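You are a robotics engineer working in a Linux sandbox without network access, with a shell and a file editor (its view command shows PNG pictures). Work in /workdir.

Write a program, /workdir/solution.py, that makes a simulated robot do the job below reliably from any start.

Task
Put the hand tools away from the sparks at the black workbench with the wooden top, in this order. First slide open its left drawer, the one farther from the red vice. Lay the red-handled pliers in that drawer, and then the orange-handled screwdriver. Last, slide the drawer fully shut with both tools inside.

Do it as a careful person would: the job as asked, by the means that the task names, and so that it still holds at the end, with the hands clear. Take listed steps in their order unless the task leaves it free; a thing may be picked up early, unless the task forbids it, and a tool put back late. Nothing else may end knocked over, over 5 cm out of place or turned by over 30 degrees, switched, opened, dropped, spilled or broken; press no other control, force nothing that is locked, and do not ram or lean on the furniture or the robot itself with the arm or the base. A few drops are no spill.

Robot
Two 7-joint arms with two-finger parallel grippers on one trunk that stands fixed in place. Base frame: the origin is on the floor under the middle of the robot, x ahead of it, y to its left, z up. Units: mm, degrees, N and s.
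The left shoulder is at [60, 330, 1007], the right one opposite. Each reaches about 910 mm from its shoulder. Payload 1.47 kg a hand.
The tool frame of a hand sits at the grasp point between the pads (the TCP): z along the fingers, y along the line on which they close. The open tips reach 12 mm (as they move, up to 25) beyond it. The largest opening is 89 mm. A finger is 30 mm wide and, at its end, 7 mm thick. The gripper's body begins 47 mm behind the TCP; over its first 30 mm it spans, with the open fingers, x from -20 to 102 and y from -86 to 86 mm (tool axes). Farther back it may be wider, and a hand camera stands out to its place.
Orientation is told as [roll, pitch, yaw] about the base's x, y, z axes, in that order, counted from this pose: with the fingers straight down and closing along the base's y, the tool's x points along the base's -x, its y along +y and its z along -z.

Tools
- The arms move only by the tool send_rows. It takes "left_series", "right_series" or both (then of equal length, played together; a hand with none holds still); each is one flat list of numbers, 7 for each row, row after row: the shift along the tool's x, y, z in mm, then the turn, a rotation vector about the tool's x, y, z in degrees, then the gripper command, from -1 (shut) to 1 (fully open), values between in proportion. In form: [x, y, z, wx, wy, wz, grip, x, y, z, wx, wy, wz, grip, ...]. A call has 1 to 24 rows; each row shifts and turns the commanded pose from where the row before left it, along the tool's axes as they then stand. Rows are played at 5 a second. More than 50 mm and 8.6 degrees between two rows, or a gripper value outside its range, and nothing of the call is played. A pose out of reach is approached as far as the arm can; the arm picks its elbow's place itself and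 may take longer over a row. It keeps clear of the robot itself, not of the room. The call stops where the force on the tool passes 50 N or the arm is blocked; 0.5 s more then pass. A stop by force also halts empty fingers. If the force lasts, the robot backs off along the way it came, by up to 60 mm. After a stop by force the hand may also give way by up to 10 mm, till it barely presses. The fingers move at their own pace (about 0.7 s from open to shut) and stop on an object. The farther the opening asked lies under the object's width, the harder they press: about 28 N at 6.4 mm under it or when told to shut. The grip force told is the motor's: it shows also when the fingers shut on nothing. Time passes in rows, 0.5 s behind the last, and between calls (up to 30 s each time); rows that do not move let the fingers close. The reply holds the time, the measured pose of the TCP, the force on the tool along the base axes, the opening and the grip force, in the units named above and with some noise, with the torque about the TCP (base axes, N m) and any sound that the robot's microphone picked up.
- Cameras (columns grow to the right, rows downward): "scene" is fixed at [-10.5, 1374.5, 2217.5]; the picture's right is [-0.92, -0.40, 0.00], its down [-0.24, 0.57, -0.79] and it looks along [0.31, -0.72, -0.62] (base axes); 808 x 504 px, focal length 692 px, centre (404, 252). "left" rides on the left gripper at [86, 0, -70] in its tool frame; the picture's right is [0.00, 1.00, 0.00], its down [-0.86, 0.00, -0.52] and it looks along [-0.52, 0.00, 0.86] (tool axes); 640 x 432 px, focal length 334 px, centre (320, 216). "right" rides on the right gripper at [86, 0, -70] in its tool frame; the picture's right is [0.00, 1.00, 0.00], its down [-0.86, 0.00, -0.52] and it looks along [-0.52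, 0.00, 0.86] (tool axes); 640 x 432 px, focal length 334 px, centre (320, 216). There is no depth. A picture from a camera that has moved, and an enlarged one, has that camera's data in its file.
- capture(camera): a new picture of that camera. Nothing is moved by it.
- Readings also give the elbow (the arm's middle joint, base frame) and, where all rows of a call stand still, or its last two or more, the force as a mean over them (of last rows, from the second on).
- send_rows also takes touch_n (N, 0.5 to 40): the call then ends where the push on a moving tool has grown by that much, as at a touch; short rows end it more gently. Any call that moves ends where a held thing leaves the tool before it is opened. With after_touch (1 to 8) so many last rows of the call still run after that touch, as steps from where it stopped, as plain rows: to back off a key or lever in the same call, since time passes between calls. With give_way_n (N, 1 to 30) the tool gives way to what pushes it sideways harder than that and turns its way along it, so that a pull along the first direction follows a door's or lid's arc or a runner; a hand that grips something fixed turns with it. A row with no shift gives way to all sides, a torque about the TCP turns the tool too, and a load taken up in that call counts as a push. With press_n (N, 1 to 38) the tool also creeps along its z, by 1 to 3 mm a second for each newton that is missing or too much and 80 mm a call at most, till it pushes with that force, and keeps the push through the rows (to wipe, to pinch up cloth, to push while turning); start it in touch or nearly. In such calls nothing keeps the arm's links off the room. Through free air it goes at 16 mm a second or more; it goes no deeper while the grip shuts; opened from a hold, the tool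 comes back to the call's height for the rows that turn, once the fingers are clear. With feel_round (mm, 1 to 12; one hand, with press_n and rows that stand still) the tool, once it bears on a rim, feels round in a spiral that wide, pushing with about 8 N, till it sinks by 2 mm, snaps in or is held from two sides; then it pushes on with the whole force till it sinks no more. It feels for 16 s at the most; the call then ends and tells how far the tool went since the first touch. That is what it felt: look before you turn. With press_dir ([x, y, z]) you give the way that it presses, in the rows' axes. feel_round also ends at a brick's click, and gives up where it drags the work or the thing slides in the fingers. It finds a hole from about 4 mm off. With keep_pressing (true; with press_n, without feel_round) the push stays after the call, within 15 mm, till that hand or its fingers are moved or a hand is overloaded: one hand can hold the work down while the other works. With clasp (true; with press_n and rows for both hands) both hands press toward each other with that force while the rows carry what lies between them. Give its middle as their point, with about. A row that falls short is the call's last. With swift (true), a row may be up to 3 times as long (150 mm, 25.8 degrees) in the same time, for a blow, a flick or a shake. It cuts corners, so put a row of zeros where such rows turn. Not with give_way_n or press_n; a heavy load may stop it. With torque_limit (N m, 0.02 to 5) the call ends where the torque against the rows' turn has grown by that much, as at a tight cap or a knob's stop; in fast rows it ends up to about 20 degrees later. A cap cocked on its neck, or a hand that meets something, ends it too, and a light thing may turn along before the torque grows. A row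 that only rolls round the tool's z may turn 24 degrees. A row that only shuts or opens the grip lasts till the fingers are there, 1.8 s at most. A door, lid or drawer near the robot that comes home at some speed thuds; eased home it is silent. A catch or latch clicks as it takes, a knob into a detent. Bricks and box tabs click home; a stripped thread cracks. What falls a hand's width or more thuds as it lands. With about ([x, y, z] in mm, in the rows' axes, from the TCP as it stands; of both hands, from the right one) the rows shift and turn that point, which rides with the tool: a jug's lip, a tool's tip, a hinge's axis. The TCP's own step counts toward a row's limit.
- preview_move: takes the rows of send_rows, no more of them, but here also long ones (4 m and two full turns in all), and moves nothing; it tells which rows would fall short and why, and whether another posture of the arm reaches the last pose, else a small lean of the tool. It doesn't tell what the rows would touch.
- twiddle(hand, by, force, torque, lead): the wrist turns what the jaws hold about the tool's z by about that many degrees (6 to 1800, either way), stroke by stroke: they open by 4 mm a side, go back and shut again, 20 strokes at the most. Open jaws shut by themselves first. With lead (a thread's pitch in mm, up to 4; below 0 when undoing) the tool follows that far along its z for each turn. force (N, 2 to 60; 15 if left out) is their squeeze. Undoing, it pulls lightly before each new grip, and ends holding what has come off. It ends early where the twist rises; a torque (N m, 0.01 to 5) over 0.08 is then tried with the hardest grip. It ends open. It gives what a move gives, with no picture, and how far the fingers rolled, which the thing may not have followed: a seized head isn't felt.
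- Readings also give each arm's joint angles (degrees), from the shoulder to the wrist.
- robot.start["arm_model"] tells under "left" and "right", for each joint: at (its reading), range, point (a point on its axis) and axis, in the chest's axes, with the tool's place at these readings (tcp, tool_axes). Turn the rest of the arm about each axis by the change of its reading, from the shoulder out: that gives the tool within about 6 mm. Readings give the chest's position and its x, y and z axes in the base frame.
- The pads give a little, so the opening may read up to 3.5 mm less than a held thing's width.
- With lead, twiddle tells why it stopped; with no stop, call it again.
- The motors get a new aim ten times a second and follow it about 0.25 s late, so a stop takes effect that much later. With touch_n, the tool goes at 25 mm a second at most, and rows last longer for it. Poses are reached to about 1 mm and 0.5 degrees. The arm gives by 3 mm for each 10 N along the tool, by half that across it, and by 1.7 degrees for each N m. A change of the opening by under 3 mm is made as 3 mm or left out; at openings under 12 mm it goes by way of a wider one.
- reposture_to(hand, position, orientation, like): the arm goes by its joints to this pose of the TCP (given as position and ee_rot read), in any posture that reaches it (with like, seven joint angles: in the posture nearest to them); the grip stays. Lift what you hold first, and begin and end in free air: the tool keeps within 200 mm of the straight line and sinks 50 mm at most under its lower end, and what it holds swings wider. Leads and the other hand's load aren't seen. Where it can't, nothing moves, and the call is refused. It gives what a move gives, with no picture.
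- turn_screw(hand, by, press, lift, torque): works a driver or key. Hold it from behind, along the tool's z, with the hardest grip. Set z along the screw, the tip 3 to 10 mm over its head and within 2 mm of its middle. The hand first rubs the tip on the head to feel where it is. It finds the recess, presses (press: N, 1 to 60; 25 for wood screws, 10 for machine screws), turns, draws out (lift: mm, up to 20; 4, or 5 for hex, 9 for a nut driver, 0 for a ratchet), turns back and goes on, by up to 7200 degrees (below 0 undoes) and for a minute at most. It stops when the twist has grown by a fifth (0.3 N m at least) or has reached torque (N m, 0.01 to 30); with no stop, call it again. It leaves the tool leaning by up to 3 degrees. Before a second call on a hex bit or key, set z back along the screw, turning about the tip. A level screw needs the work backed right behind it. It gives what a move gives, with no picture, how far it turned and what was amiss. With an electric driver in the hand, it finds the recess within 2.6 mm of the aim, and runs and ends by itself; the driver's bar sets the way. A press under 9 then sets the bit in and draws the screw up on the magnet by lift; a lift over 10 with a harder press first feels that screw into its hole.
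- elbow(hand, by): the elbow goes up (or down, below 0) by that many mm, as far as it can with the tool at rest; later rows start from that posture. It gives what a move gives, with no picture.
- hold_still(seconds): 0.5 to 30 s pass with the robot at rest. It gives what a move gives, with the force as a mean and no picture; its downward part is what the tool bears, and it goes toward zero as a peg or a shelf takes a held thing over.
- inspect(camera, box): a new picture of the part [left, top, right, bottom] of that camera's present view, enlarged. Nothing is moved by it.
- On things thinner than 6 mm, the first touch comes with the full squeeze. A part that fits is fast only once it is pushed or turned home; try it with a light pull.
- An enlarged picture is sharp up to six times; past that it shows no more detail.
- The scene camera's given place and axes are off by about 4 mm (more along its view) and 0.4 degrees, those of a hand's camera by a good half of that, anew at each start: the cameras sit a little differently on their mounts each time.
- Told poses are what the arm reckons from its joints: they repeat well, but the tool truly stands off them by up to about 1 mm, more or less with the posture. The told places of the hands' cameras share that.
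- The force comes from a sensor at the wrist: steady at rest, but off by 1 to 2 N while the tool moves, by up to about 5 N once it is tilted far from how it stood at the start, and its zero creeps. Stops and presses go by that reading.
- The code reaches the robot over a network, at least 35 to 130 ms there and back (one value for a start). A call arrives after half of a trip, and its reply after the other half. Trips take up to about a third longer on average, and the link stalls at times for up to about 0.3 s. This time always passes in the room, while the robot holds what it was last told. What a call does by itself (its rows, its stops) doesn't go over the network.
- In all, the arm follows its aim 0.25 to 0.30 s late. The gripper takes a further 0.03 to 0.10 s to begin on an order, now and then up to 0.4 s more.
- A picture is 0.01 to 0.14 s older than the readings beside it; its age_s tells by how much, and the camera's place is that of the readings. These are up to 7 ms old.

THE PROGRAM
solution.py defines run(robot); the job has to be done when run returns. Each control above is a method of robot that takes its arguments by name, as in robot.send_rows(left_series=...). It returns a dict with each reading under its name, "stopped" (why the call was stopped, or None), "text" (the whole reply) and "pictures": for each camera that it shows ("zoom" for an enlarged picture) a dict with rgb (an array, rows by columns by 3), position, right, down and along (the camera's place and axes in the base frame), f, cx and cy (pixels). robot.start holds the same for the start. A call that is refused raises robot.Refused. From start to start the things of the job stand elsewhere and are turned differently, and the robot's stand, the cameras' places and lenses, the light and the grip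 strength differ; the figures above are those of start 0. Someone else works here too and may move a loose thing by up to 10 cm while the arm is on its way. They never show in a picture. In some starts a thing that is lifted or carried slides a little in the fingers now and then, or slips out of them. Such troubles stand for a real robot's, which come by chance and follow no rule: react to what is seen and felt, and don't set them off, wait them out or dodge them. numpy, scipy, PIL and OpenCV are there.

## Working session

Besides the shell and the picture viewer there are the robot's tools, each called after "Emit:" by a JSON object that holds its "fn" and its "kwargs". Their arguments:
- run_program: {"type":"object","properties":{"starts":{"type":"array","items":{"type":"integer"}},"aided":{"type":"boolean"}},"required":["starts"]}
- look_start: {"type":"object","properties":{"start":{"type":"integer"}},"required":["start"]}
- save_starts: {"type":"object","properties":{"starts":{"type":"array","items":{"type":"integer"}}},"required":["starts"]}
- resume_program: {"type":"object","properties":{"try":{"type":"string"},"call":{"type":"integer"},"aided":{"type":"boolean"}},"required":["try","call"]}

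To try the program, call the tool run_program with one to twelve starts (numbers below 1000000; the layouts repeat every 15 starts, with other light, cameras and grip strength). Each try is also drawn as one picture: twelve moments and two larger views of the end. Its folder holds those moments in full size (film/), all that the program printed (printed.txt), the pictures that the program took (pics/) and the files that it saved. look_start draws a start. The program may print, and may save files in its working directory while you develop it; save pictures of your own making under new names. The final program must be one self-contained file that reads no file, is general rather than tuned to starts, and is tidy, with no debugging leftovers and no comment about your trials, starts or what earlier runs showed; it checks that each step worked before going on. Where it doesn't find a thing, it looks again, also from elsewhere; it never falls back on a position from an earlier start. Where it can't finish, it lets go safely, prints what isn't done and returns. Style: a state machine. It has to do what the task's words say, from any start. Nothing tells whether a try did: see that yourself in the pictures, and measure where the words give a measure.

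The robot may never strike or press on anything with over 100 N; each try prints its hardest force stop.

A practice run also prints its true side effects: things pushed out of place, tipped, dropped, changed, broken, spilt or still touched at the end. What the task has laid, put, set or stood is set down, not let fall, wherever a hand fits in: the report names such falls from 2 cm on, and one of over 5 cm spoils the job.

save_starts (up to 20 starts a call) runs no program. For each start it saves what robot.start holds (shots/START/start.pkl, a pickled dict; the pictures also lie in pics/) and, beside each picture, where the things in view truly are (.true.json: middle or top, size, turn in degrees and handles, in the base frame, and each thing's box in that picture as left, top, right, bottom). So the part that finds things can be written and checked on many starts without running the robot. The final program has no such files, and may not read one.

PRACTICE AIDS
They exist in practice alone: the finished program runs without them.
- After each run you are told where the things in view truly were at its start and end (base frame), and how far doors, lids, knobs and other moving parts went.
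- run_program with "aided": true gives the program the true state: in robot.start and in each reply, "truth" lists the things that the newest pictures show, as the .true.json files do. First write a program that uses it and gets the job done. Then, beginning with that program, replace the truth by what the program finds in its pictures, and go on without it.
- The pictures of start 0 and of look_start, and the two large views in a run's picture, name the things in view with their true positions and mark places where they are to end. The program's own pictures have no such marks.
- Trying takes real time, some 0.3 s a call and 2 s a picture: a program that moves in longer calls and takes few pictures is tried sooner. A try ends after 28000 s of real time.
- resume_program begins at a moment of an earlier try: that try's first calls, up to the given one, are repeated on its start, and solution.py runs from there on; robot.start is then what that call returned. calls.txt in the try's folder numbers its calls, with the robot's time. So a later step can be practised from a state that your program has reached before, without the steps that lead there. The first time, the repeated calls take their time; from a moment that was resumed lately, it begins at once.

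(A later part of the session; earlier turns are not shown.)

```bash
cd /workdir && cat build.sh && cat dev/force_grip.py && cat dev/trace.py && diff -r src src_024; wc -l src/*
```

```text
#!/bin/bash
cd /workdir; cat src/a_head.py src/b_arm.py src/c_vision.py src/d_plan.py src/e_rig.py src/f_job.py > solution.py
for f in "$@"; do cat dev/$f.py >> solution.py; done
python3 -m py_compile solution.py && wc -l solution.py

# ---- development: opens and shuts the drawer with forced handle grips, tools left alone
_STY=[(62,15),(50,45),(30,45),(62,30),(8.0,45),(62,0)]; _ps=plan_stroke; _n=[0]
def plan_stroke(planners,start,ends):
    tilt,slant=_STY[_n[0]%len(_STY)]
    for end,sl,planner,side in itertools.product(ends,(slant,-slant),planners,(1,-1)):
        grip=HandleGrip(side,sl,tilt)
        for joints in planner.postures(handle_approach(planner.bench,grip,start)[0]):
            if stroke_is_safe(planner,joints,grip,start,end+RESERVE*(end>start)): yield planner,joints,grip,end
    print('none for',tilt,slant); yield from _ps(planners,start,ends)
def look_for_tool(self):
    self.inside={n:None for n in TOOLS}; return self.shut_drawer
Job.look_for_tool=look_for_tool
_cs=Job.check_shut
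def check_shut(self):
    r=_cs(self)
    if r is None:
        print('cycle',_STY[_n[0]],'done',np.round(self.bench,1)); _n[0]+=1
        if _n[0]<len(_STY): self.inside={}; self.pulled=0.0; return self.open_drawer
    return r
Job.check_shut=check_shut


# ---- development tracing
np.set_printoptions(precision=1,suppress=True,linewidth=200)
import functools, builtins
_LOG=open('trace.txt','w')
def _log(*a): builtins.print(*a,file=_LOG,flush=True)
def print(*a): builtins.print(*[str(x)[:150] for x in a]); _log('!!',*a)
def _wrap(cls,name,fmt):
    f=getattr(cls,name)
    @functools.wraps(f)
    def g(*a,**k):
        r=f(*a,**k); s=fmt(r,*a,**k)
        if s: _log(s)
        return r
    setattr(cls,name,g)
def _st(name):
    f=getattr(Job,name)
    @functools.wraps(f)
    def g(self):
        _log(f"== {name} t={self.rig.readings['time_s']} pulled={self.pulled:.1f} arm={self.arm and self.arm.name}"+(f" {self.grasp} {self.shift} bumps={len(self.bumps)}" if name=='near_tool' else '')+(f" {self.handle_grip}" if name=='leave_handle' else '')+(f" bench={np.array(self.bench)}" if name in('find_drawer','open_drawer','leave_handle') else ''))
        return f(self)
    setattr(Job,name,g)
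for _n in 'survey find_drawer open_drawer leave_handle check_open shut_drawer check_shut look_for_tool reach_for_tool check_tool near_tool draw_tool take_tool carry_tool lay_tool recover put_back'.split():
    if hasattr(Job,_n): _st(_n)
def _extra(s): return [l for l in s.readings['text'].split('\n') if not l.startswith(('left_','right_','chest','time_s','left joints','right joints','stopped in','stops so'))]
def _pl(r,s,arm,rows,**k):
    return f"   rows {arm.name[0]} n={len(rows)} {k.get('touch_n','')} p={s.pose(arm).p} err={s.pose(arm).p-s.aims[arm.name].p} F={np.array(s.readings[arm.name+'_force'])} w={s.opening(arm)} g={s.readings[arm.name+'_grip_force']} q={s.joints(arm).round().astype(int)} {(r or '')[:70]} {_extra(s) or ''}"
_wrap(Rig,'_play',_pl)
_wrap(Rig,'reposture',lambda r,s,arm,goal:f"   post {arm.name[0]} p={s.pose(arm).p} q={s.joints(arm).round().astype(int)} dq={np.abs(s.joints(arm)-goal).max():.1f} {[l for l in _extra(s) if 'lean' in l or 'heard' in l] or ''}")
def _fn(name,fmt):
    f=globals()[name]
    def g(*a,**k):
        r=f(*a,**k); _log('   '+name,fmt(r,*a)); return r
    globals()[name]=g
_fn('find_tool',lambda r,v,t,*a:f"{t} z{a[-1]:.0f} "+(f"{r[0]:.2f} {np.array(r[1])} g={r[2].holds[0].at}" if r else '-'))
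_fn('find_bench',lambda r,*a:f"{r[0]:.2f} {np.array(r[1])}")
_fn('find_front_edge',lambda r,*a:f"{np.array(r)}")
_fn('find_handle',lambda r,*a:f"{r}")

import pickle as _pk
_VN=[0]
def _vo(r,s,camera,picture):
    _VN[0]+=1
    carrier=next((a for a in s.arms if a.name==camera),None)
    hand=carrier and (tuple(s.pose(carrier)),s.opening(carrier))
    _pk.dump((camera,s.casts[camera],s.balls(s.other(carrier)),hand),open(f'view_{_VN[0]:03d}.pkl','wb'))
    return f"   view {_VN[0]} {camera}"
_wrap(Rig,'view_of',_vo)
diff -r src/d_plan.py src_024/d_plan.py
156,161c156,157
<     def rank(option):
<         end, tilt, slant = option
<         return tilt > 50 or abs(slant) > 30, -end, tilt + abs(slant)
< 
<     options = itertools.product(ends, (FLAT_TILT, 30, 50, 62), (0, -15, 15, -30, 30, -45, 45))
<     for end, tilt, slant in sorted(options, key=rank):
---
>     for end, (tilt, slant) in itertools.product(ends, sorted(
>             itertools.product((FLAT_TILT, 30, 50), (0, -15, 15, -30, 30)), key=lambda c: c[0] + abs(c[1]))):
  102 src/a_head.py
  102 src/b_arm.py
  282 src/c_vision.py
  347 src/d_plan.py
  107 src/e_rig.py
  471 src/f_job.py
 1411 total
```

```bash
cd /workdir && cat src/f_job.py
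```

```text
# ---------------------------------------------------------------- the job

SLOTS = (-125.0, 125.0)
MOST_STATES, MOST_TROUBLES, MOST_DRAWS = 200, 15, 3

# Ways to look at a point: (lean from straight down towards the bench, turn to the bench's left).
FROM_THE_FRONT = ((45, 0), (40, 20), (40, -20), (55, 0), (35, 0))
FROM_ABOVE = ((10, 0), (18, 40), (18, -40), (0, 0), (45, 0), (45, 40), (45, -40))


def rotated(plans, count):
    """The plans with the first few put last, so that a second try is made in another way."""
    tried = list(itertools.islice(plans, count))
    return itertools.chain(plans, tried)


class Job:
    """The state machine. Each state is a method that returns the next one, or None at the end."""

    def __init__(self, robot):
        self.rig = Rig(robot)
        self.arm = None            # the arm at work
        self.bench = None          # the bench's axes
        self.located = False       # whether they have been fixed from close by
        self.pulled = 0.0          # how far the drawer is out
        self.handle_grip = None    # set while the hand is at the handle
        self.tool = self.place = self.grasp = None
        self.overviews = []        # pictures of the top with that tool blanked out
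        self.bumps = NO_BOXES      # where the fingers have met a thing on the top
        self.shift = None          # how the tool is to be drawn, if it is taken by an end
        self.draws = Counter()
        self.carry = None          # the way to the drawer, set while a tool is held
        self.lifted = set()        # names of the tools that have been picked up
        self.inside = {}           # places of the tools seen in the drawer, by name
        self.opened = self.home = self.shut = False
        self.troubles = Counter()

    def run(self):
        state = self.survey
        for _ in range(MOST_STATES):
            try:
                state = state()
            except Trouble as trouble:
                print(f"{state.__name__}: {trouble}")
                self.troubles[state.__name__] += 1
                state = self.recover if sum(self.troubles.values()) < MOST_TROUBLES else None
            if state is None:
                break
        self.finish()

    # ---- getting about

    def planner(self, arm):
        """For moves from where the arms are now."""
        return Planner(arm, self.bench, self.pulled, self.rig.balls(self.rig.other(arm)), margin=3)

    def lookout(self, arm, aside=0.0):
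        """A raised posture from which the hand camera overlooks this arm's half of the bench."""
        towards = bearing(self.bench.to_base([250, 300 * arm.side - 200, 0]) - arm.shoulder) if self.bench else 0.0
        return np.r_[arm.sense * (towards + aside), LOOKOUT[1:]]

    def planners(self, target, clutter=NO_BOXES):
        """For planning ahead with room to spare: one for each arm, the nearer first, the other at its lookout."""
        def parked(arm):
            return np.vstack(arm.outline(self.lookout(arm), 89) + (arm.post(),))

        arms = sorted(self.rig.arms, key=lambda arm: np.linalg.norm(arm.shoulder - target))
        return [Planner(arm, self.bench, self.pulled, parked(*self.rig.other(arm)), 7, clutter) for arm in arms]

    def travel(self, arm, goal):
        if np.abs(self.rig.joints(arm) - goal).max() > 1.5:
            stops = self.planner(arm).route(self.rig.joints(arm), goal, self.rig.opening(arm))
            if stops is None:
                raise Trouble("no free way for the arm")
            for stop in stops:
                self.rig.reposture(arm, stop)

    def park(self):
        for arm in sorted(self.rig.arms, key=lambda arm: arm is not self.arm):
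            self.travel(arm, self.lookout(arm))

    def begin(self, plans):
        """Take an arm to the first posture of the first plan that it can get to; that plan, or None."""
        for plan in itertools.islice(plans, 6):
            arm, joints = plan[0].arm, plan[1]
            other, = self.rig.other(arm)
            try:
                if np.abs(self.rig.joints(other) - self.lookout(other)).max() > 10:
                    self.travel(other, self.lookout(other))
                self.travel(arm, joints)
            except Trouble:
                continue
            self.arm = arm
            return plan
        return None

    def views_of(self, point, angles, distance):
        """Hand camera pictures of a point in the bench's axes, from one angle after the other."""
        def effort(plan):
            arm, joints = plan[0].arm, plan[1]
            return np.abs(joints - self.rig.joints(arm)).sum() + 150 * (arm is not self.arm)

        target = self.bench.to_base(point)
        for lean, slant in angles:
            direction = turn(UP, self.bench.yaw + slant) @ turn((0, 1, 0), -lean) @ -UP
            plans = [(planner, joints) for planner in self.planners(target)
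                     for joints in planner.viewpoints(self.rig.mounts[planner.arm.name], target, direction, distance)]
            if self.begin(sorted(plans, key=effort)):
                self.rig.set_grip(self.arm, 89.0)
                yield self.rig.look(self.arm.name)

    # ---- finding the bench and its drawer

    def survey(self):
        rig = self.rig
        views = [rig.look(camera) for camera in rig.casts]
        score, bench = find_bench(views)
        self.bench = bench if score > 0.35 else None
        for aside, enough in ((0, 0.65), (-35, 0.55), (35, 0.35)):
            for arm in rig.arms:
                self.travel(arm, self.lookout(arm, aside))
            views += [rig.look(camera) for camera in rig.casts]
            score, bench = find_bench(views)
            if score > enough:
                self.bench = bench
                return self.find_drawer
        raise Trouble("the workbench is not to be seen")

    def find_drawer(self):
        """The top's front edge gives the drawer's way; the handle next to the top's left end is the one wanted."""
        for view in self.views_of([BAR_X, 0, BAR_Z], FROM_THE_FRONT, 380):
            bench = find_front_edge(view, self.bench)
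            handle = find_handle(view, bench, 0, sideways=100) if bench else None
            if handle is not None and abs(handle[0] - BAR_X) < 15:
                self.bench = Place(*bench.to_base([(handle[0] - BAR_X) / 2, handle[1], 0]), bench.yaw)
                self.located = True
                return self.open_drawer
        raise Trouble("the left drawer's handle is not to be seen")

    # ---- sliding the drawer

    def open_drawer(self):
        end = self.take_handle(free_pulls(self.bench))
        if self.pulled < 25:
            self.slide(25, step=3, force=36)    # out of its catch
        self.stroke(end)
        self.leave_handle()
        return self.check_open

    def check_open(self):
        """Look into the drawer: how far it is out and which tools lie in it decide what comes next."""
        handle, missing = None, self.lifted - set(self.inside)
        for view in self.views_of([(FRONT_X - self.pulled) / 2, 0, DRAWER_FLOOR_Z], FROM_ABOVE, 440):
            if handle is None:
                handle = find_handle(view, self.bench, self.pulled)
            missing = [name for name in missing if not self.account_for(view, name)]
            if handle is not None and not missing:
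                break
        if handle is None:
            raise Trouble("the drawer's handle is not where it was left")
        if abs(BAR_X - handle[0] - self.pulled) > (8 if self.troubles["shut_drawer"] else 20):
            self.pulled = BAR_X - handle[0]
        if len(self.inside) == len(TOOLS):
            return self.shut_drawer
        if self.pulled < OPEN_ENOUGH:
            return self.open_drawer
        self.opened = True
        return self.look_for_tool

    def shut_drawer(self):
        self.take_handle([0])
        if self.pulled > 20:
            self.stroke(20)
        self.home = self.slide(-35, step=2, force=20) and self.pulled < 7
        self.leave_handle()
        return self.check_shut

    def check_shut(self):
        """The drawer counts as shut if it was felt to come home and its handle is seen back under the top."""
        for view in self.views_of([BAR_X - self.pulled, 0, BAR_Z], FROM_THE_FRONT, 380):
            handle = find_handle(view, find_front_edge(view, self.bench) or self.bench, self.pulled)
            if handle is None:
                continue
            self.pulled = max(0.0, BAR_X - handle[0])
            if len(self.inside) < len(TOOLS):
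                return self.open_drawer
            self.shut = self.home and self.pulled < 10
            return None if self.shut else self.shut_drawer
        raise Trouble("the drawer's handle is not to be seen")

    def take_handle(self, ends):
        """Grip the handle in a way that serves for sliding the drawer to one of ends; that end."""
        plans = plan_stroke(self.planners(self.bench.to_base([-self.pulled, 0, BAR_Z])), self.pulled, ends)
        failures = self.troubles["open_drawer"] + self.troubles["shut_drawer"]
        plan = self.begin(rotated(plans, failures % 3))
        if plan is None:
            raise Trouble("the handle is out of reach")
        _, _, self.handle_grip, end = plan
        _, before, at = handle_approach(self.bench, self.handle_grip, self.pulled)
        self.rig.set_grip(self.arm, HANDLE_OPENING)
        self.rig.move(self.arm, [before], step=20)
        stopped = self.rig.feel(self.arm, [at], touch_n=6)
        if self.pulled == 0 and not stopped:
            end += min(0.0, self.touch_front())
        self.close_on_handle()
        return end

    def touch_front(self):
        """Correct the bench's place by touching the shut drawer's front; how much farther off it is than thought."""
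        rig, arm, inward = self.rig, self.arm, heading(self.bench.yaw)
        touched = rig.feel(arm, [shifted(rig.aims[arm.name], 30 * inward)], step=2, touch_n=3)
        here = rig.pose(arm)
        error = self.bench.to_local(here.p)[0] + tips_lead(here.R, HANDLE_OPENING, inward) - FRONT_X
        if not touched or abs(error) > 18:
            error = 0.0
        self.bench = Place(*self.bench.to_base([error, 0, 0]), self.bench.yaw)
        rig.move(arm, [handle_pose(self.bench, self.handle_grip, 0, FLAT_TILT)], step=8)
        return error

    def close_on_handle(self):
        """Shut the fingers on the bar and let the hand rest where the bar has drawn it."""
        rig, arm = self.rig, self.arm
        rig.set_grip(arm, 0.0)
        if not 6 < rig.opening(arm) < 18:
            raise Trouble("the fingers did not close on the handle")
        rig.move(arm, [Pose(rig.pose(arm).p, rig.aims[arm.name].R)])

    def slide(self, travel, step, force):
        """Move the held handle along the runners to this travel. True if it met this force on the way."""
        rig, arm, inward = self.rig, self.arm, heading(self.bench.yaw)
        held = rig.pose(arm).p
        goal = Pose(held + (self.pulled - travel) * inward, rig.aims[arm.name].R)
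        stopped = rig.feel(arm, [goal], step=step, touch_n=force)
        self.pulled -= (rig.pose(arm).p - held) @ inward
        if rig.opening(arm) < 6:
            raise Trouble("the handle slipped from the fingers")
        return bool(stopped) or rig.lag(arm) > 12

    def stroke(self, end):
        """Slide the drawer over the free part of its way, tilting the hand round the bar where that is planned."""
        tilt = handle_tilt(self.handle_grip, self.pulled)
        if tilt != handle_tilt(self.handle_grip, end):
            self.stroke_to(TILT_AT)
            self.rig.set_grip(self.arm, 22.0)
            pose = handle_pose(self.bench, self.handle_grip, self.pulled, handle_tilt(self.handle_grip, end))
            self.rig.move(self.arm, [pose], swing=5)
            self.close_on_handle()
        self.stroke_to(end)

    def stroke_to(self, travel):
        if self.slide(travel, step=5, force=18):
            raise Trouble(f"the drawer sticks {self.pulled:.0f} mm out")

    def leave_handle(self):
        rig, arm = self.rig, self.arm
        above = handle_approach(self.bench, self.handle_grip, self.pulled)[0]
        rig.set_grip(arm, HANDLE_OPENING)
        here = rig.pose(arm)
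        room = np.clip(self.bench.to_local(here.p)[0] - BAR_X + self.pulled + 50, 0, 50)
        rig.move(arm, [shifted(here, -room * here.R[:, 2])], step=12)
        self.handle_grip = None
        rig.move(arm, [above], step=20)

    # ---- putting a tool away

    def on_top(self, view, name):
        return find_tool(view, name, self.bench, (-40, TOP_DEPTH), (VICE_Y, LEFT_END + 20), TOP_Z)

    def account_for(self, view, name):
        """Whether a tool is seen in the drawer or on the top. The drawer's dark floor calls for a clearer fit."""
        across = (-DRAWER_INNER_HALF, DRAWER_INNER_HALF)
        below = find_tool(view, name, self.bench, (FRONT_X - self.pulled, 250), across, DRAWER_FLOOR_Z)
        above = self.on_top(view, name)
        if below and below.score > 0.8 and best_fit([below, above]) is below:
            self.inside[name] = below.place
        return bool(name in self.inside or above or self.on_top(self.rig.look("scene"), name))

    def look_for_tool(self):
        """Find the first tool that is not in the drawer yet: from the lookouts, else along the bench."""
        name = next(name for name in TOOLS if name not in self.inside)
        self.park()
        self.overviews = [self.rig.look(camera) for camera in self.rig.casts]
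        fit = agreed_fit([self.on_top(view, name) for view in self.overviews])
        for y in (-150, 150, -450, -750):
            fit = fit or best_fit(self.on_top(view, name) for view in self.views_of([200, y, TOP_Z], [(25, 0)], 420))
        if fit is None:
            raise Trouble(f"the {name} cannot be seen")
        _, self.place, self.tool = fit
        for view in self.overviews:
            view.hide(placed(self.tool.body + [0, 0, 0, 9], self.place))
        return self.reach_for_tool

    def free_slots(self):
        """Where across the drawer the tool may be laid, the best place first."""
        def across(place):
            return self.bench.to_local(place.p)[1]

        if self.inside:
            return [max(SLOTS, key=lambda slot: min(abs(slot - across(place)) for place in self.inside.values()))]
        return sorted(SLOTS, key=lambda slot: abs(slot - across(self.place)))

    def sight_tool(self):
        """Find the tool anew with the working hand's camera: whether it lies as it was thought to, None if unseen."""
        x, y, _ = self.bench.to_local(self.place.p)
        fit = find_tool(self.rig.look(self.arm.name), self.tool.name, self.bench,
                        (max(-40, x - 220), x + 220), (y - 220, y + 220), TOP_Z)
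        if self.grasp.hold and (fit is None or fit.score < 0.9):
            return True    # from above one end too little of it may show to tell otherwise
        if fit is None:
            return None
        same = (np.linalg.norm(fit.place.p - self.place.p) < 20 and abs(wrap(fit.place.yaw - self.place.yaw)) < 10
                and abs(fit.tool.holds[0].at - self.tool.holds[0].at) < 5)
        _, self.place, self.tool = fit
        return bool(same)

    def reach_for_tool(self):
        """Make for a grasp that keeps clear of other things; at need, of those at least that have been felt."""
        tool, place = self.tool, self.place
        retry = sum(self.troubles[state] for state in ("check_tool", "near_tool", "take_tool")) % 3
        body = placed(tool.body, place)
        felt = self.bumps[[box_gap(body, box[None]) > 5 for box in self.bumps]]
        for clutter in (np.vstack([find_clutter(self.overviews, self.bench, body), felt]), felt):
            planners = self.planners(place.p, clutter)
            plan = self.begin(rotated(plan_pick(planners, tool, place, self.free_slots()), retry))
            if plan is None and self.draws[tool.name] < MOST_DRAWS:
                plan = self.begin(rotated(plan_draw(planners, tool, place), retry))
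            if plan:
                self.grasp, self.shift = plan[2], plan[3] if plan[2].hold else None
                self.rig.set_grip(self.arm, grasp_opening(tool, self.grasp))
                return self.check_tool
        raise Trouble(f"the {tool.name} cannot be reached")

    def go_on_if(self, unmoved, state):
        if unmoved is None:
            raise Trouble(f"the {self.tool.name} is no longer where it was seen")
        return state if unmoved else self.reach_for_tool

    def check_tool(self):
        return self.go_on_if(self.sight_tool(), self.near_tool)

    def near_tool(self):
        """Come down to just above the tool and look a last time; from higher up again, if it is hidden from there."""
        rig, arm = self.rig, self.arm
        _, near, pose = grasp_approach(arm, self.tool, self.place, self.grasp)
        if self.planner(arm).trace(rig.joints(arm), [near, pose], grasp_opening(self.tool, self.grasp)) is None:
            return self.reach_for_tool
        self.come_down(near, step=5, force=4)
        unmoved = self.sight_tool()
        if not unmoved:
            self.rise()
        return self.go_on_if(self.sight_tool() if unmoved is None else unmoved, self.take_tool)

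    def take_tool(self):
        rig, arm, tool, grasp = self.rig, self.arm, self.tool, self.grasp
        _, near, pose = grasp_approach(arm, tool, self.place, grasp)
        self.come_down(near, step=5, force=4)
        self.come_down(pose, step=3, force=3)
        rig.set_grip(arm, 0.0)
        width = tool.holds[grasp.hold].width
        if not 0.7 * width < rig.opening(arm) < width + 6:
            raise Trouble(f"the fingers did not close on the {tool.name}")
        if grasp.hold:
            return self.draw_tool
        self.carry = plan_carry(self.planner(arm), rig.joints(arm), tool, as_gripped(tool, self.place, grasp),
                                self.free_slots())
        if self.carry is None:
            raise Trouble(f"there is no way to the drawer with the {tool.name} held so")
        self.lifted.add(tool.name)
        return self.carry_tool

    def come_down(self, pose, step, force):
        """Feel the way to a pose at the tool. What stops the fingers is kept in mind, unless the tool has moved."""
        rig, arm = self.rig, self.arm
        if rig.feel(arm, [pose], step=step, touch_n=force) and np.linalg.norm(rig.pose(arm).p - pose.p) > 4:
            tips = placed(finger_balls(rig.opening(arm) + 10), rig.pose(arm))[::4, :3]
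            self.rise()
            if self.sight_tool():
                self.bumps = np.vstack([self.bumps, np.stack([tips * [1, 1, 0] - 3, tips + 3], axis=1)])
            raise Trouble("the fingers met something on their way down")

    def draw_tool(self):
        self.draws[self.tool.name] += 1
        here = self.rig.aims[self.arm.name]
        self.rig.move(self.arm, [shifted(here, 2 * UP), shifted(here, self.shift + 2 * UP)], step=5, touch_n=6)
        self.let_go()
        return self.look_for_tool

    def carry_tool(self):
        for poses, step in ((self.carry[:2], 12), (self.carry[2:-1], 22)):
            stopped = self.rig.feel(self.arm, poses, step=step, swing=7)
            self.check_hold()
            if stopped:
                raise Trouble(stopped)
        return self.lay_tool

    def lay_tool(self):
        rig, arm, rest = self.rig, self.arm, self.carry[-1]
        rig.feel(arm, [shifted(rest, 25 * UP)], step=5, touch_n=5)
        self.check_hold()
        self.set_down(rest.p[2])
        if rig.pose(arm).p[2] > rest.p[2] + 18:
            raise Trouble(f"the {self.tool.name} came down on something")
        self.let_go()
        return self.check_open

    def check_hold(self):
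        if self.rig.opening(self.arm) < self.tool.holds[0].width - 20 or "left the tool" in self.rig.readings["text"]:
            self.carry = None
            raise Trouble(f"the {self.tool.name} slipped from the fingers")

    def set_down(self, rest_z):
        """Lower the held tool till it bears; one that hangs askew is pressed a little more to bring it level."""
        for push in (2.5, 6.0):
            here = self.rig.aims[self.arm.name]
            if here.p[2] > rest_z + 4:
                self.rig.feel(self.arm, [shifted(here, (rest_z - 3 - here.p[2]) * UP)], step=3, touch_n=push)
                self.check_hold()

    def put_back(self):
        """Take the held tool back along its way and set it down where it lay."""
        here = self.rig.pose(self.arm).p
        passed = np.argmin([np.hypot(*(pose.p - here)[:2]) for pose in self.carry[:-1]])
        self.rig.feel(self.arm, self.carry[passed::-1], touch_n=10)
        self.check_hold()
        self.set_down(self.carry[0].p[2] - 10)

    def let_go(self):
        self.rig.set_grip(self.arm, max(self.tool.release, self.rig.grips[self.arm.name]))
        self.carry = None
        self.rise()

    def rise(self):
        rig, arm = self.rig, self.arm
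        here = rig.aims[arm.name]
        rig.move(arm, [shifted(here, -15 * here.R[:, 2])], step=8)
        rig.move(arm, way_up(arm, rig.aims[arm.name]), step=25)

    # ---- getting out of trouble, and the end

    def free_hand(self):
        """Put down or let go of whatever is held and get the hand into free air."""
        if self.handle_grip:
            self.leave_handle()
        elif self.carry:
            self.put_back()
            self.let_go()
        elif self.tool and self.rig.pose(self.arm).p[2] < HOVER_Z - 10 and self.rig.pose(self.arm).R[2, 2] < -0.4:
            self.let_go()

    def recover(self):
        self.free_hand()
        if not self.located:
            return self.survey
        return self.check_open if self.pulled > 100 else self.check_shut

    def finish(self):
        try:
            self.free_hand()
            self.park()
        except Trouble as trouble:
            print(f"The arms could not be parked: {trouble}")
        undone = ["opening the drawer"] * (not self.opened) \
            + [f"laying the {name} in the drawer" for name in TOOLS if name not in self.inside] \
            + ["shutting the drawer"] * (not self.shut)
        print(f"Not done: {', '.join(undone)}." if undone else "Both tools are in the left drawer, and it is shut.")


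def run(robot):
    Job(robot).run()
```

```bash
cd /workdir && sed -i 's/_n\[0\]/_cyc[0]/g; s/_n=\[0\]/_cyc=[0]/' dev/force_grip.py && cat dev/force_grip.py && ./build.sh force_grip trace && cat src/d_plan.py
```

```text
# ---- development: opens and shuts the drawer with forced handle grips, tools left alone
_STY=[(62,15),(50,45),(30,45),(62,30),(8.0,45),(62,0)]; _ps=plan_stroke; _cyc=[0]
def plan_stroke(planners,start,ends):
    tilt,slant=_STY[_cyc[0]%len(_STY)]
    for end,sl,planner,side in itertools.product(ends,(slant,-slant),planners,(1,-1)):
        grip=HandleGrip(side,sl,tilt)
        for joints in planner.postures(handle_approach(planner.bench,grip,start)[0]):
            if stroke_is_safe(planner,joints,grip,start,end+RESERVE*(end>start)): yield planner,joints,grip,end
    print('none for',tilt,slant); yield from _ps(planners,start,ends)
def look_for_tool(self):
    self.inside={n:None for n in TOOLS}; return self.shut_drawer
Job.look_for_tool=look_for_tool
_cs=Job.check_shut
def check_shut(self):
    r=_cs(self)
    if r is None:
        print('cycle',_STY[_cyc[0]],'done',np.round(self.bench,1)); _cyc[0]+=1
        if _cyc[0]<len(_STY): self.inside={}; self.pulled=0.0; return self.open_drawer
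    return r
Job.check_shut=check_shut
1481 solution.py


# ---------------------------------------------------------------- planning

LOOKOUT = np.array([0.0, -35, 0, 95, 0, 60, 0])
# The robot's base plate, mast and head, as pairs of corners.
STAND = np.array([[[-160, -460, 0], [160, 460, 740]], [[-150, -45, 740], [-60, 45, 1420]],
                  [[-150, -110, 1420], [20, 110, 1640]]], float)
NO_BOXES = np.zeros((0, 2, 3))


def box_gap(balls, boxes):
    """The least distance between balls and boxes (pairs of corners)."""
    outside = np.maximum(boxes[:, 0] - balls[:, None, :3], balls[:, None, :3] - boxes[:, 1]).clip(min=0)
    return (np.linalg.norm(outside, axis=2) - balls[:, 3:]).min(initial=np.inf)


def ball_gap(first, second):
    return (np.linalg.norm(first[:, None, :3] - second[:, :3], axis=2) - first[:, 3:] - second[:, 3]).min()


def bench_boxes(pulled, headroom=0.0):
    """The bench in its own axes with the drawer pulled out so far, and headroom for the things on it."""
    face = FRONT_X - pulled
    return np.array([
        [[0, RIGHT_END, UNDERSIDE_Z], [TOP_DEPTH, LEFT_END, TOP_Z + headroom]],
        [[FRONT_X - 5, RIGHT_END, 0], [TOP_DEPTH, LEFT_END, UNDERSIDE_Z]],
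        [[-130, RIGHT_END + 70, 760], [180, VICE_Y, 1080]],
        [[TOP_DEPTH, -3000, 0], [TOP_DEPTH + 500, 3000, 3000]],
        [[face, -DRAWER_HALF, 730], [face + FRONT_THICKNESS, DRAWER_HALF, DRAWER_RIM_Z]],
        [[face, DRAWER_INNER_HALF, 730], [FRONT_X, DRAWER_HALF, DRAWER_RIM_Z]],
        [[face, -DRAWER_HALF, 730], [FRONT_X, -DRAWER_INNER_HALF, DRAWER_RIM_Z]],
        [[face, -DRAWER_HALF, 730], [FRONT_X, DRAWER_HALF, DRAWER_FLOOR_Z + headroom]],
        [[BAR_X - pulled - 6, -70, BAR_Z - 7], [face, 70, BAR_Z + 7]]], float)


class Planner:
    """Plays an arm's moves through beforehand, against the bench, the things on it and the rest of the robot."""

    def __init__(self, arm, bench, pulled, other_balls, margin, clutter=NO_BOXES):
        self.arm, self.bench, self.pulled, self.other = arm, bench, pulled, other_balls
        self.margin, self.clutter = margin, clutter

    def brushes(self, balls):
        """Whether one of these balls meets a thing on the top."""
        return box_gap(balls[balls[:, 2] - balls[:, 3] < TOP_Z + 90], self.clutter) < 0

    def postures(self, pose):
        """The postures for a pose in free air."""
        return [joints for joints in self.arm.postures(pose, self.margin) if self.clear(joints, 89, roaming=True)]

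    def clear(self, joints, opening, roaming=False, pulled=None):
        """At work the fingers may meet the bench and the hand come near it; roaming, all keeps well off."""
        fingers, hand, forearm, upper = self.arm.outline(joints, opening)
        front = np.vstack([fingers, hand])
        moving = np.vstack([front, forearm])
        if (ball_gap(front, np.vstack([self.arm.post(), upper])) < 5 or box_gap(moving, STAND) < 10
                or ball_gap(np.vstack([moving, upper]), self.other) < 15 or self.brushes(front)):
            return False
        if self.bench is None:
            return (front[:, 2] - front[:, 3]).min() > TOP_Z + 130
        balls = moving if roaming else np.vstack([hand, forearm])
        balls = np.c_[self.bench.to_local(balls[:, :3]), balls[:, 3]]
        boxes = bench_boxes(self.pulled if pulled is None else pulled, 60.0 if roaming else 0.0)
        return box_gap(balls, boxes) > (20 if roaming else 4)

    def trace(self, joints, poses, opening, pulled=None):
        """The joints after following straight legs through the poses, or None where that is not safe."""
        for pose in between(self.arm.forward(joints)[0], poses, 35, 12):
            after = self.arm.solve(pose, joints)
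            if (after is None or np.abs(after - joints).max() > 30 or not self.arm.comfortable(after, self.margin)
                    or not self.clear(after, opening, pulled=pulled)):
                return None
            joints = after
        return joints

    def route(self, start, goal, opening):
        """Joint angles to pass through on a free way from start to goal, or None."""
        def raised(joints):
            return np.r_[joints[0], LOOKOUT[1:4], joints[4:]]

        def free(first, second):
            count = int(np.abs(second - first).max() / 3) + 2
            return all(self.clear(joints, opening, roaming=np.abs(joints - start).max() > 6)
                       for joints in np.linspace(first, second, count)[1:])

        middle = raised((start + goal) / 2)
        scatter = np.random.default_rng(0).normal(size=(60, 7)) * [35, 20, 25, 25, 50, 35, 50]
        detours = np.clip(middle + scatter, self.arm.low + 10, self.arm.high - 10)
        options = [[], [middle], [raised(goal)], [raised(start)], [raised(start), raised(goal)]]
        for vias in options + [[detour] for detour in detours]:
            stops = [start] + vias + [goal]
            if all(free(first, second) for first, second in zip(stops, stops[1:])):
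                return stops[1:]
        return None

    def viewpoints(self, mount, target, direction, distance):
        """Postures in which the hand camera, mounted so on the tool, looks along direction at the target."""
        across = heading(self.bench.yaw + 90)
        found = []
        for roll in (0, 180, 25, -25, 155, -155, 55, -55, 125, -125):
            right = turn(direction, roll) @ (across - direction * (across @ direction))
            right /= np.linalg.norm(right)
            camera = turn(right, -6) @ np.c_[right, np.cross(direction, right), direction]
            R = camera @ mount.R.T
            pose = Pose(target - distance * direction - R @ mount.p, R)
            found += self.postures(pose)
            if found and roll in (180, -155):
                break
        return found


HANDLE_OPENING = 36.0
FLAT_TILT = 8.0
TILT_AT = 130.0
OPEN_ENOUGH = 245
# The handle has to be within reach even this much farther out than the drawer is pulled.
RESERVE = 15

HandleGrip = namedtuple("HandleGrip", "side slant tilt")


def handle_pose(bench, grip, pulled, tilt, back=0.0):
    """The fingers above and below the handle's bar, tilted down round it and slanted along it."""
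    R = (turn(UP, bench.yaw) @ turn((0, 1, 0), tilt) @ turn(UP, grip.slant)
         @ np.array([[0, 0, 1], [grip.side, 0, 0], [0, grip.side, 0]], float))
    back += 2 + 0.1 * (tilt + abs(grip.slant))
    return Pose(bench.to_base([BAR_X - pulled, 0, BAR_Z]) - back * R[:, 2], R)


def handle_tilt(grip, pulled):
    """Under the top's overhang the hand has to lie flat; out in the open it may steepen."""
    return grip.tilt if pulled > TILT_AT else FLAT_TILT


def handle_approach(bench, grip, pulled):
    """Three poses: in free air, before the handle and at it."""
    tilt = handle_tilt(grip, pulled)
    above = handle_pose(bench, grip, pulled, max(tilt, 40), back=50)
    room = np.clip(110 - pulled, 0, 70)
    return [shifted(above, (TOP_Z + 80 - above.p[2]) * UP - room * heading(bench.yaw)),
            handle_pose(bench, grip, pulled, tilt, back=50), handle_pose(bench, grip, pulled, tilt)]


def free_pulls(bench):
    """The travels, the longest first, that leave room for a hand in the drawer and keep it off the robot's stand."""
    def gap(pulled):
        face = bench.to_base(patch((FRONT_X - pulled,), np.linspace(-DRAWER_HALF, DRAWER_HALF, 30), 735))
        return box_gap(np.c_[face, np.zeros(len(face))], STAND)

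    return [pulled for pulled in range(300, OPEN_ENOUGH, -10) if gap(pulled) > 8] or [OPEN_ENOUGH + 5]


def plan_stroke(planners, start, ends):
    """Ways to slide the drawer from start to one of ends, the best first: planner, first posture, grip and end."""
    def rank(option):
        end, tilt, slant = option
        return tilt > 50 or abs(slant) > 30, -end, tilt + abs(slant)

    options = itertools.product(ends, (FLAT_TILT, 30, 50, 62), (0, -15, 15, -30, 30, -45, 45))
    for end, tilt, slant in sorted(options, key=rank):
        for planner, side in itertools.product(planners, (1, -1)):
            grip = HandleGrip(side, slant, tilt)
            for joints in planner.postures(handle_approach(planner.bench, grip, start)[0]):
                if stroke_is_safe(planner, joints, grip, start, end + RESERVE * (end > start)):
                    yield planner, joints, grip, end


def stroke_is_safe(planner, joints, grip, start, end):
    bench = planner.bench
    first, last = handle_tilt(grip, start), handle_tilt(grip, end)
    stages = [(TILT_AT, first), (TILT_AT, last)] * (first != last) + [(end, last)]
    stroke = [handle_pose(bench, grip, *stage) for stage in stages]
    for poses, pulled in ((handle_approach(bench, grip, start), start), (stroke, 0.0),
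                          (handle_approach(bench, grip, end)[::-1], end)):
        joints = planner.trace(joints, poses, HANDLE_OPENING, pulled)
        if joints is None:
            return False
    return True


HOVER_Z = TOP_Z + 125
CARRY_HEIGHT = 85.0
# A tool crosses the top's edge only this near to the drawer's middle.
OVER_DRAWER = 170.0
# Manners of carrying it, the best first: how far it keeps inside that edge till then, and how far it may be turned.
MANNERS = ((90, 130), (90, 330), (60, 330), (30, 330))

Grasp = namedtuple("Grasp", "hold facing skew pitch roll")
Carry = namedtuple("Carry", "slot swing early inside")


def tips_lead(R, opening, direction):
    """How far the foremost corner of the finger tips lies beyond the TCP in this direction."""
    corners = patch((-15, 15), (-opening / 2 - 7, opening / 2 + 7), tip_reach(opening))
    return (corners @ R.T @ direction).max()


def grasp_opening(tool, grasp):
    return min(89.0, tool.holds[grasp.hold].opening + 0.6 * abs(grasp.skew))


def grasp_pose(tool, place, grasp):
    """The fingers either side of a tool, their tips just clear of the top as they shut."""
    hold = tool.holds[grasp.hold]
    R = hand_down(place.yaw + grasp.facing + grasp.skew, grasp.pitch, grasp.roll)
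    openings = np.linspace(hold.width, grasp_opening(tool, grasp), 4)
    z = TOP_Z + 0.5 + max(tips_lead(R, opening, -UP) for opening in openings)
    contact = R[:, 0] * -0.2 * grasp.pitch
    contact = contact + R[:, 2] * (TOP_Z + tool.axis_height - z - contact[2]) / R[2, 2]
    middle = place.to_base([hold.at, 0, 0]) - contact
    return Pose(np.array([middle[0], middle[1], z]), R)


def as_gripped(tool, place, grasp):
    """Where a tool lies once the shutting fingers have squared it up."""
    at, yaw = tool.holds[grasp.hold].at, place.yaw + grasp.skew
    return Place(*(place.to_base([at, 0, 0]) - at * heading(yaw)), yaw)


def draw_back(arm, point):
    """The step towards the shoulder that keeps a rising hand within reach."""
    outward = point - arm.shoulder
    return -np.clip(np.hypot(*outward[:2]) - 610, 0, 55) * heading(bearing(outward))


def way_up(arm, pose):
    """The poses from a hand on the top or in the drawer up into free air."""
    back = draw_back(arm, pose.p)
    if pose.p[2] > TOP_Z:
        return [shifted(pose, max(0.0, HOVER_Z - pose.p[2]) * UP + back)]
    return [shifted(pose, (TOP_Z + 30 - pose.p[2]) * UP), shifted(pose, (HOVER_Z - pose.p[2]) * UP + back)]


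def grasp_approach(arm, tool, place, grasp):
    """Three poses: in free air, with the finger tips just above the tool, and at the grasp."""
    pose = grasp_pose(tool, place, grasp)
    near = shifted(pose, (2 * tool.axis_height + 12) / pose.R[2, 2] * pose.R[:, 2])
    return way_up(arm, near) + [near, pose]


def carry_path(planner, tool, place, carry, held):
    """The poses from a grasp, over the top and then over the drawer only, down to the drawer's floor."""
    bench = planner.bench
    anchor = place.to_base([tool.holds[0].at, 0, 0]) * [1, 1, 0] + TOP_Z * UP
    start = bench.to_local(anchor)
    lifted = bench.to_local(anchor + CARRY_HEIGHT * UP + draw_back(planner.arm, anchor))
    if abs(lifted[1]) > OVER_DRAWER:
        lifted[0] = max(lifted[0], carry.inside)
    edge = np.array([min(lifted[0], carry.inside), np.clip(lifted[1], -OVER_DRAWER, OVER_DRAWER), lifted[2]])
    slot = np.array([(FRONT_X + FRONT_THICKNESS - planner.pulled) / 2, carry.slot, lifted[2]])
    slot -= heading(place.yaw + carry.swing - bench.yaw) * (tool.middle - tool.holds[0].at)

    def pose_at(point, swing):
        R = turn(UP, swing)
        return Pose(bench.to_base(point) + R @ (held.p - anchor), R @ held.R)

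    part_way = carry.early * carry.swing
    poses = [pose_at(start + 10 * UP, 0), pose_at(lifted, 0)]
    for first, second, swings in ((lifted, edge, (0, part_way)), (edge, slot, (part_way, carry.swing))):
        poses += [pose_at(first + part * (second - first), np.interp(part, (0, 1), swings))
                  for part in (0.25, 0.5, 0.75, 1)]
    return poses + [pose_at([slot[0], slot[1], DRAWER_FLOOR_Z], carry.swing)]


def sweeps_clear(planner, tool, place, shifts):
    """Whether a tool can be moved by one shift after the other without meeting a thing."""
    stops = between(place, [shifted(place, shift) for shift in shifts], 12, 90)
    return not any(planner.brushes(placed(tool.body, stop)) for stop in [place] + stops)


def plan_carry(planner, joints, tool, place, slots, manners=MANNERS):
    """The poses of a carry that the arm can make from the grasp that it has at these joints, or None."""
    arm = planner.arm
    held = arm.forward(joints)[0]
    square = [wrap(planner.bench.yaw + side - place.yaw) for side in (90, -90)]
    swings = sorted((abs(swing + lap) + 5 * abs(askew), swing + lap + askew)
                    for swing in square for lap in (-360, 0, 360) for askew in (0, -20, 20)
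                    if abs(joints[6] - arm.sense * (swing + lap)) < 230)
    for (inside, most), (effort, swing), slot in itertools.product(manners, swings, slots):
        if effort > most:
            continue
        paths = [carry_path(planner, tool, place, Carry(slot, swing, early, inside), held) for early in (1, 0.5, 0)]
        paths = [poses for poses in paths if all(arm.within_reach(pose) for pose in poses)]
        if (paths and sweeps_clear(planner, tool, place, [pose.p - held.p for pose in paths[0][:2]])
                and any(planner.clear(end, tool.release) for end in arm.postures(paths[0][-1], planner.margin))):
            for poses in paths:
                if planner.trace(joints, poses + way_up(arm, poses[-1]), tool.release) is not None:
                    return poses
    return None


def ways_in(planner, tool, place, grasp):
    """For each posture in which the arm can come down to a grasp, its joints in free air and at the tool."""
    poses, opening = grasp_approach(planner.arm, tool, place, grasp), grasp_opening(tool, grasp)
    fingers = placed(finger_balls(opening), poses[-1])
    if (not all(planner.arm.within_reach(pose) for pose in poses) or ball_gap(fingers, placed(tool.body, place)) < -1
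            or planner.brushes(np.vstack([fingers, placed(tool.body, as_gripped(tool, place, grasp))]))):
        return []
    ways = [(first, planner.trace(first, poses, opening)) for first in planner.postures(poses[0])]
    return [(first, joints) for first, joints in ways if joints is not None]


def grasps_at(tool, hold):
    options = (0, 180), tool.holds[hold].skews, range(0, 49, 8), tool.holds[hold].rolls
    return [Grasp(hold, *style) for style in itertools.product(*options)]


def awkwardness(grasp):
    return abs(grasp.skew) + grasp.pitch + 2.5 * abs(grasp.roll)


def plan_pick(planners, tool, place, slots):
    """Ways to take a tool to the drawer, square grasps and plain carries first: planner, first posture and grasp."""
    ways = functools.cache(lambda planner, grasp: ways_in(planner, tool, place, grasp))
    for manner, planner, grasp in sorted(itertools.product(MANNERS, planners, grasps_at(tool, 0)),
                                         key=lambda option: 25 * MANNERS.index(option[0]) + awkwardness(option[2])):
        for first, joints in ways(planner, grasp):
            if plan_carry(planner, joints, tool, as_gripped(tool, place, grasp), slots, [manner]):
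                yield planner, first, grasp


def useful_shifts(planner, tool, place):
    """Free ways for a tool over the top, those first that bring it well clear of other things and within reach."""
    def merit(shift):
        grip = placed(tool.body, shifted(place, shift))[np.abs(tool.body[:, 0] - tool.holds[0].at) < 30]
        distance = np.linalg.norm(grip[:, :3].mean(axis=0) - planner.arm.shoulder)
        return min(box_gap(grip, planner.clutter), 60) - 0.4 * max(distance, 620) - 0.1 * np.linalg.norm(shift)

    def useful(shift):
        return (merit(shift) > merit(0 * shift) and planner.bench.to_local(place.p + shift)[0] > 90
                and sweeps_clear(planner, tool, place, [shift]))

    shifts = [length * heading(place.yaw + way) for length in (60, 100) for way in range(0, 360, 30)]
    return sorted(filter(useful, shifts), key=merit, reverse=True)[:4]


def plan_draw(planners, tool, place):
    """Ways to take a tool by an end and draw it to a better place: planner, first posture, grasp and shift."""
    grasps = [grasp for hold in range(1, len(tool.holds)) for grasp in grasps_at(tool, hold)]
    for grasp, planner in itertools.product(sorted(grasps, key=awkwardness), planners):
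        for first, joints in ways_in(planner, tool, place, grasp):
            for shift in useful_shifts(planner, tool, as_gripped(tool, place, grasp)):
                end = shifted(grasp_pose(tool, place, grasp), shift)
                if planner.trace(joints, [end] + way_up(planner.arm, end), grasp_opening(tool, grasp)) is not None:
                    yield planner, first, grasp, shift
                    break
```

```bash
cd /workdir && cat src/a_head.py src/e_rig.py
```

```text
"""Open the workbench's left drawer, lay the pliers and then the screwdriver in it, and shut it.

Lengths are in mm, angles in degrees, forces in N. The bench's own axes have their origin on the
floor under the top's front edge, at the left drawer's middle: x into the bench, y to its left.
"""
import functools
import itertools
from collections import Counter, namedtuple

import cv2
import numpy as np
from scipy.spatial.transform import Rotation

UP = np.array([0.0, 0.0, 1.0])

# The make of the bench, in its own axes.
TOP_Z, UNDERSIDE_Z = 900.0, 866.0
TOP_DEPTH, LEFT_END, RIGHT_END = 650.0, 420.0, -1080.0
FRONT_X, FRONT_THICKNESS = 54.0, 18.0
DRAWER_HALF, DRAWER_INNER_HALF = 312.0, 280.0
DRAWER_FLOOR_Z, DRAWER_RIM_Z = 747.0, 858.0
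BAR_X, BAR_Z = 15.0, 799.5
VICE_Y = RIGHT_END + 280


class Trouble(Exception):
    """A step did not work; the state machine decides what comes next."""


# ---------------------------------------------------------------- geometry

Pose = namedtuple("Pose", "p R")


def turn(axis, degrees):
    """The matrix of a turn about a unit axis."""
    x, y, z = axis
    cross = np.array([[0.0, -z, y], [z, 0.0, -x], [-y, x, 0.0]])
    angle = np.radians(degrees)
    return np.eye(3) + np.sin(angle) * cross + (1.0 - np.cos(angle)) * cross @ cross


def heading(yaw):
    return np.array([np.cos(np.radians(yaw)), np.sin(np.radians(yaw)), 0.0])


def bearing(vector):
    return float(np.degrees(np.arctan2(vector[1], vector[0])))


def wrap(degrees):
    return (degrees + 180.0) % 360.0 - 180.0


def ramp(value, low, high):
    return np.clip((value - low) / (high - low), 0.0, 1.0)


def shifted(pose, shift):
    return Pose(pose.p + shift, pose.R)


def placed(balls, pose):
    """Balls (x, y, z, radius) given in a pose's axes, in the base frame."""
    return np.c_[balls[:, :3] @ pose.R.T + pose.p, balls[:, 3]]


def hand_down(yaw, pitch=0.0, roll=0.0):
    """Fingers down with the camera towards yaw; pitch swings the fingers towards the camera's side."""
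    return turn(UP, yaw) @ turn((1, 0, 0), roll) @ turn((0, 1, 0), -pitch) @ np.diag([1.0, -1.0, -1.0])


def between(start, poses, step, swing):
    """Poses along straight legs from start through the given ones, at most step and swing apart."""
    result = []
    for end in poses:
        spin = Rotation.from_matrix(start.R.T @ end.R).as_rotvec()
        count = max(1, int(np.ceil(max(np.linalg.norm(end.p - start.p) / step,
                                       np.degrees(np.linalg.norm(spin)) / swing))))
        for part in np.arange(1, count + 1) / count:
            result.append(Pose(start.p + part * (end.p - start.p),
                               start.R @ Rotation.from_rotvec(part * spin).as_matrix()))
        start = end
    return result


class Place(namedtuple("Place", "x y z yaw")):
    """Upright axes in the base frame: where a thing lies and how it is turned."""

    def to_base(self, points):
        return np.asarray(points, float) @ self.R.T + self.p

    def to_local(self, points):
        return (np.asarray(points, float) - self.p) @ self.R

    @property
    def p(self):
        return np.array(self[:3])

    @property
    def R(self):
        return turn(UP, self.yaw)


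# ---------------------------------------------------------------- driving the robot

LEVEL = np.diag([-1.0, 1.0, -1.0])


class Rig:
    """The robot's controls in terms of poses in the base frame, and its latest readings."""

    def __init__(self, robot):
        self.robot = robot
        self.readings = dict(robot.start)
        self.arms = [Arm(robot.start, name) for name in ("left", "right")]
        self.aims = {arm.name: self.pose(arm) for arm in self.arms}
        self.grips = {arm.name: self.opening(arm) for arm in self.arms}
        pictures = robot.start["pictures"]
        self.casts = {camera: colour_cast(picture) for camera, picture in pictures.items()}
        self.mounts = {}
        for arm in self.arms:
            picture, tool = pictures[arm.name], self.pose(arm)
            self.mounts[arm.name] = Pose((picture["position"] - tool.p) @ tool.R,
                                         tool.R.T @ np.c_[picture["right"], picture["down"], picture["along"]])

    def pose(self, arm):
        turned = Rotation.from_euler("xyz", self.readings[arm.name + "_ee_rot"], degrees=True)
        return Pose(np.array(self.readings[arm.name + "_position"], float), turned.as_matrix() @ LEVEL)

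    def joints(self, arm):
        return np.array(self.readings[arm.name + "_joint angles"], float)

    def opening(self, arm):
        return self.readings[arm.name + "_opening"]

    def lag(self, arm):
        return np.linalg.norm(self.pose(arm).p - self.aims[arm.name].p)

    def balls(self, arms):
        return np.vstack([balls for arm in arms
                          for balls in arm.outline(self.joints(arm), self.opening(arm)) + (arm.post(),)])

    def other(self, arm):
        return [each for each in self.arms if each is not arm]

    def view_of(self, camera, picture):
        carrier = next((arm for arm in self.arms if arm.name == camera), None)
        hand = carrier and (self.pose(carrier), self.opening(carrier))
        return View(picture, self.casts[camera], self.balls(self.other(carrier)), hand)

    def look(self, camera):
        return self.view_of(camera, self.robot.capture(camera=camera)["pictures"][camera])

    def _command(self, control, **arguments):
        try:
            reply = control(**arguments)
        except self.robot.Refused as refusal:
            raise Trouble(f"the robot refused the move ({refusal})") from None
        self.readings.update(reply)
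        return reply["stopped"] or ("out of reach" in reply["text"] and "the pose is out of reach")

    def _play(self, arm, rows, **options):
        grip = float(np.clip(self.grips[arm.name] / 44.5 - 1, -1, 1))
        series = [float(value) for row in rows for value in (*row, grip)]
        stopped = self._command(self.robot.send_rows, **{arm.name + "_series": series}, **options)
        if stopped:
            self.aims[arm.name] = self.pose(arm)
        return stopped

    def set_grip(self, arm, opening):
        self.grips[arm.name] = opening
        self._play(arm, [np.zeros(6)])

    def feel(self, arm, poses, step=5.0, swing=4.0, **options):
        """Follow straight legs through the poses; why the arm stopped on the way, if it did."""
        path = between(self.aims[arm.name], poses, step, swing)
        for first in range(0, len(path), 24):
            rows = []
            for pose in path[first:first + 24]:
                aim = self.aims[arm.name]
                rows.append([*((pose.p - aim.p) @ aim.R),
                             *Rotation.from_matrix(aim.R.T @ pose.R).as_rotvec(degrees=True)])
                self.aims[arm.name] = pose
            stopped = self._play(arm, rows, **options)
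            if stopped:
                return stopped
        return None

    def move(self, arm, poses, step=30.0, swing=7.0, **options):
        """As feel, where nothing is expected to be in the way."""
        stopped = self.feel(arm, poses, step, swing, **options)
        if stopped or self.lag(arm) > 12:
            self.aims[arm.name] = self.pose(arm)
            raise Trouble(stopped or "the hand fell short of its aim")

    def reposture(self, arm, goal):
        """Go straight in the joints, in stretches short enough for the tool not to swing wide."""
        start = self.joints(arm)
        count = int(np.ceil((np.abs(goal - start) / [50, 35, 50, 45, 70, 60, 150]).max()))
        for joints in np.linspace(start, goal, count + 1)[1:]:
            pose = arm.forward(joints)[0]
            orientation = Rotation.from_matrix(pose.R @ LEVEL).as_euler("xyz", degrees=True)
            stopped = self._command(self.robot.reposture_to, hand=arm.name, position=pose.p.tolist(),
                                    orientation=orientation.tolist(), like=joints.tolist())
            self.aims[arm.name] = pose
            if stopped or self.lag(arm) > 12:
                self.aims[arm.name] = self.pose(arm)
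                raise Trouble(stopped or "the arm did not arrive")
```

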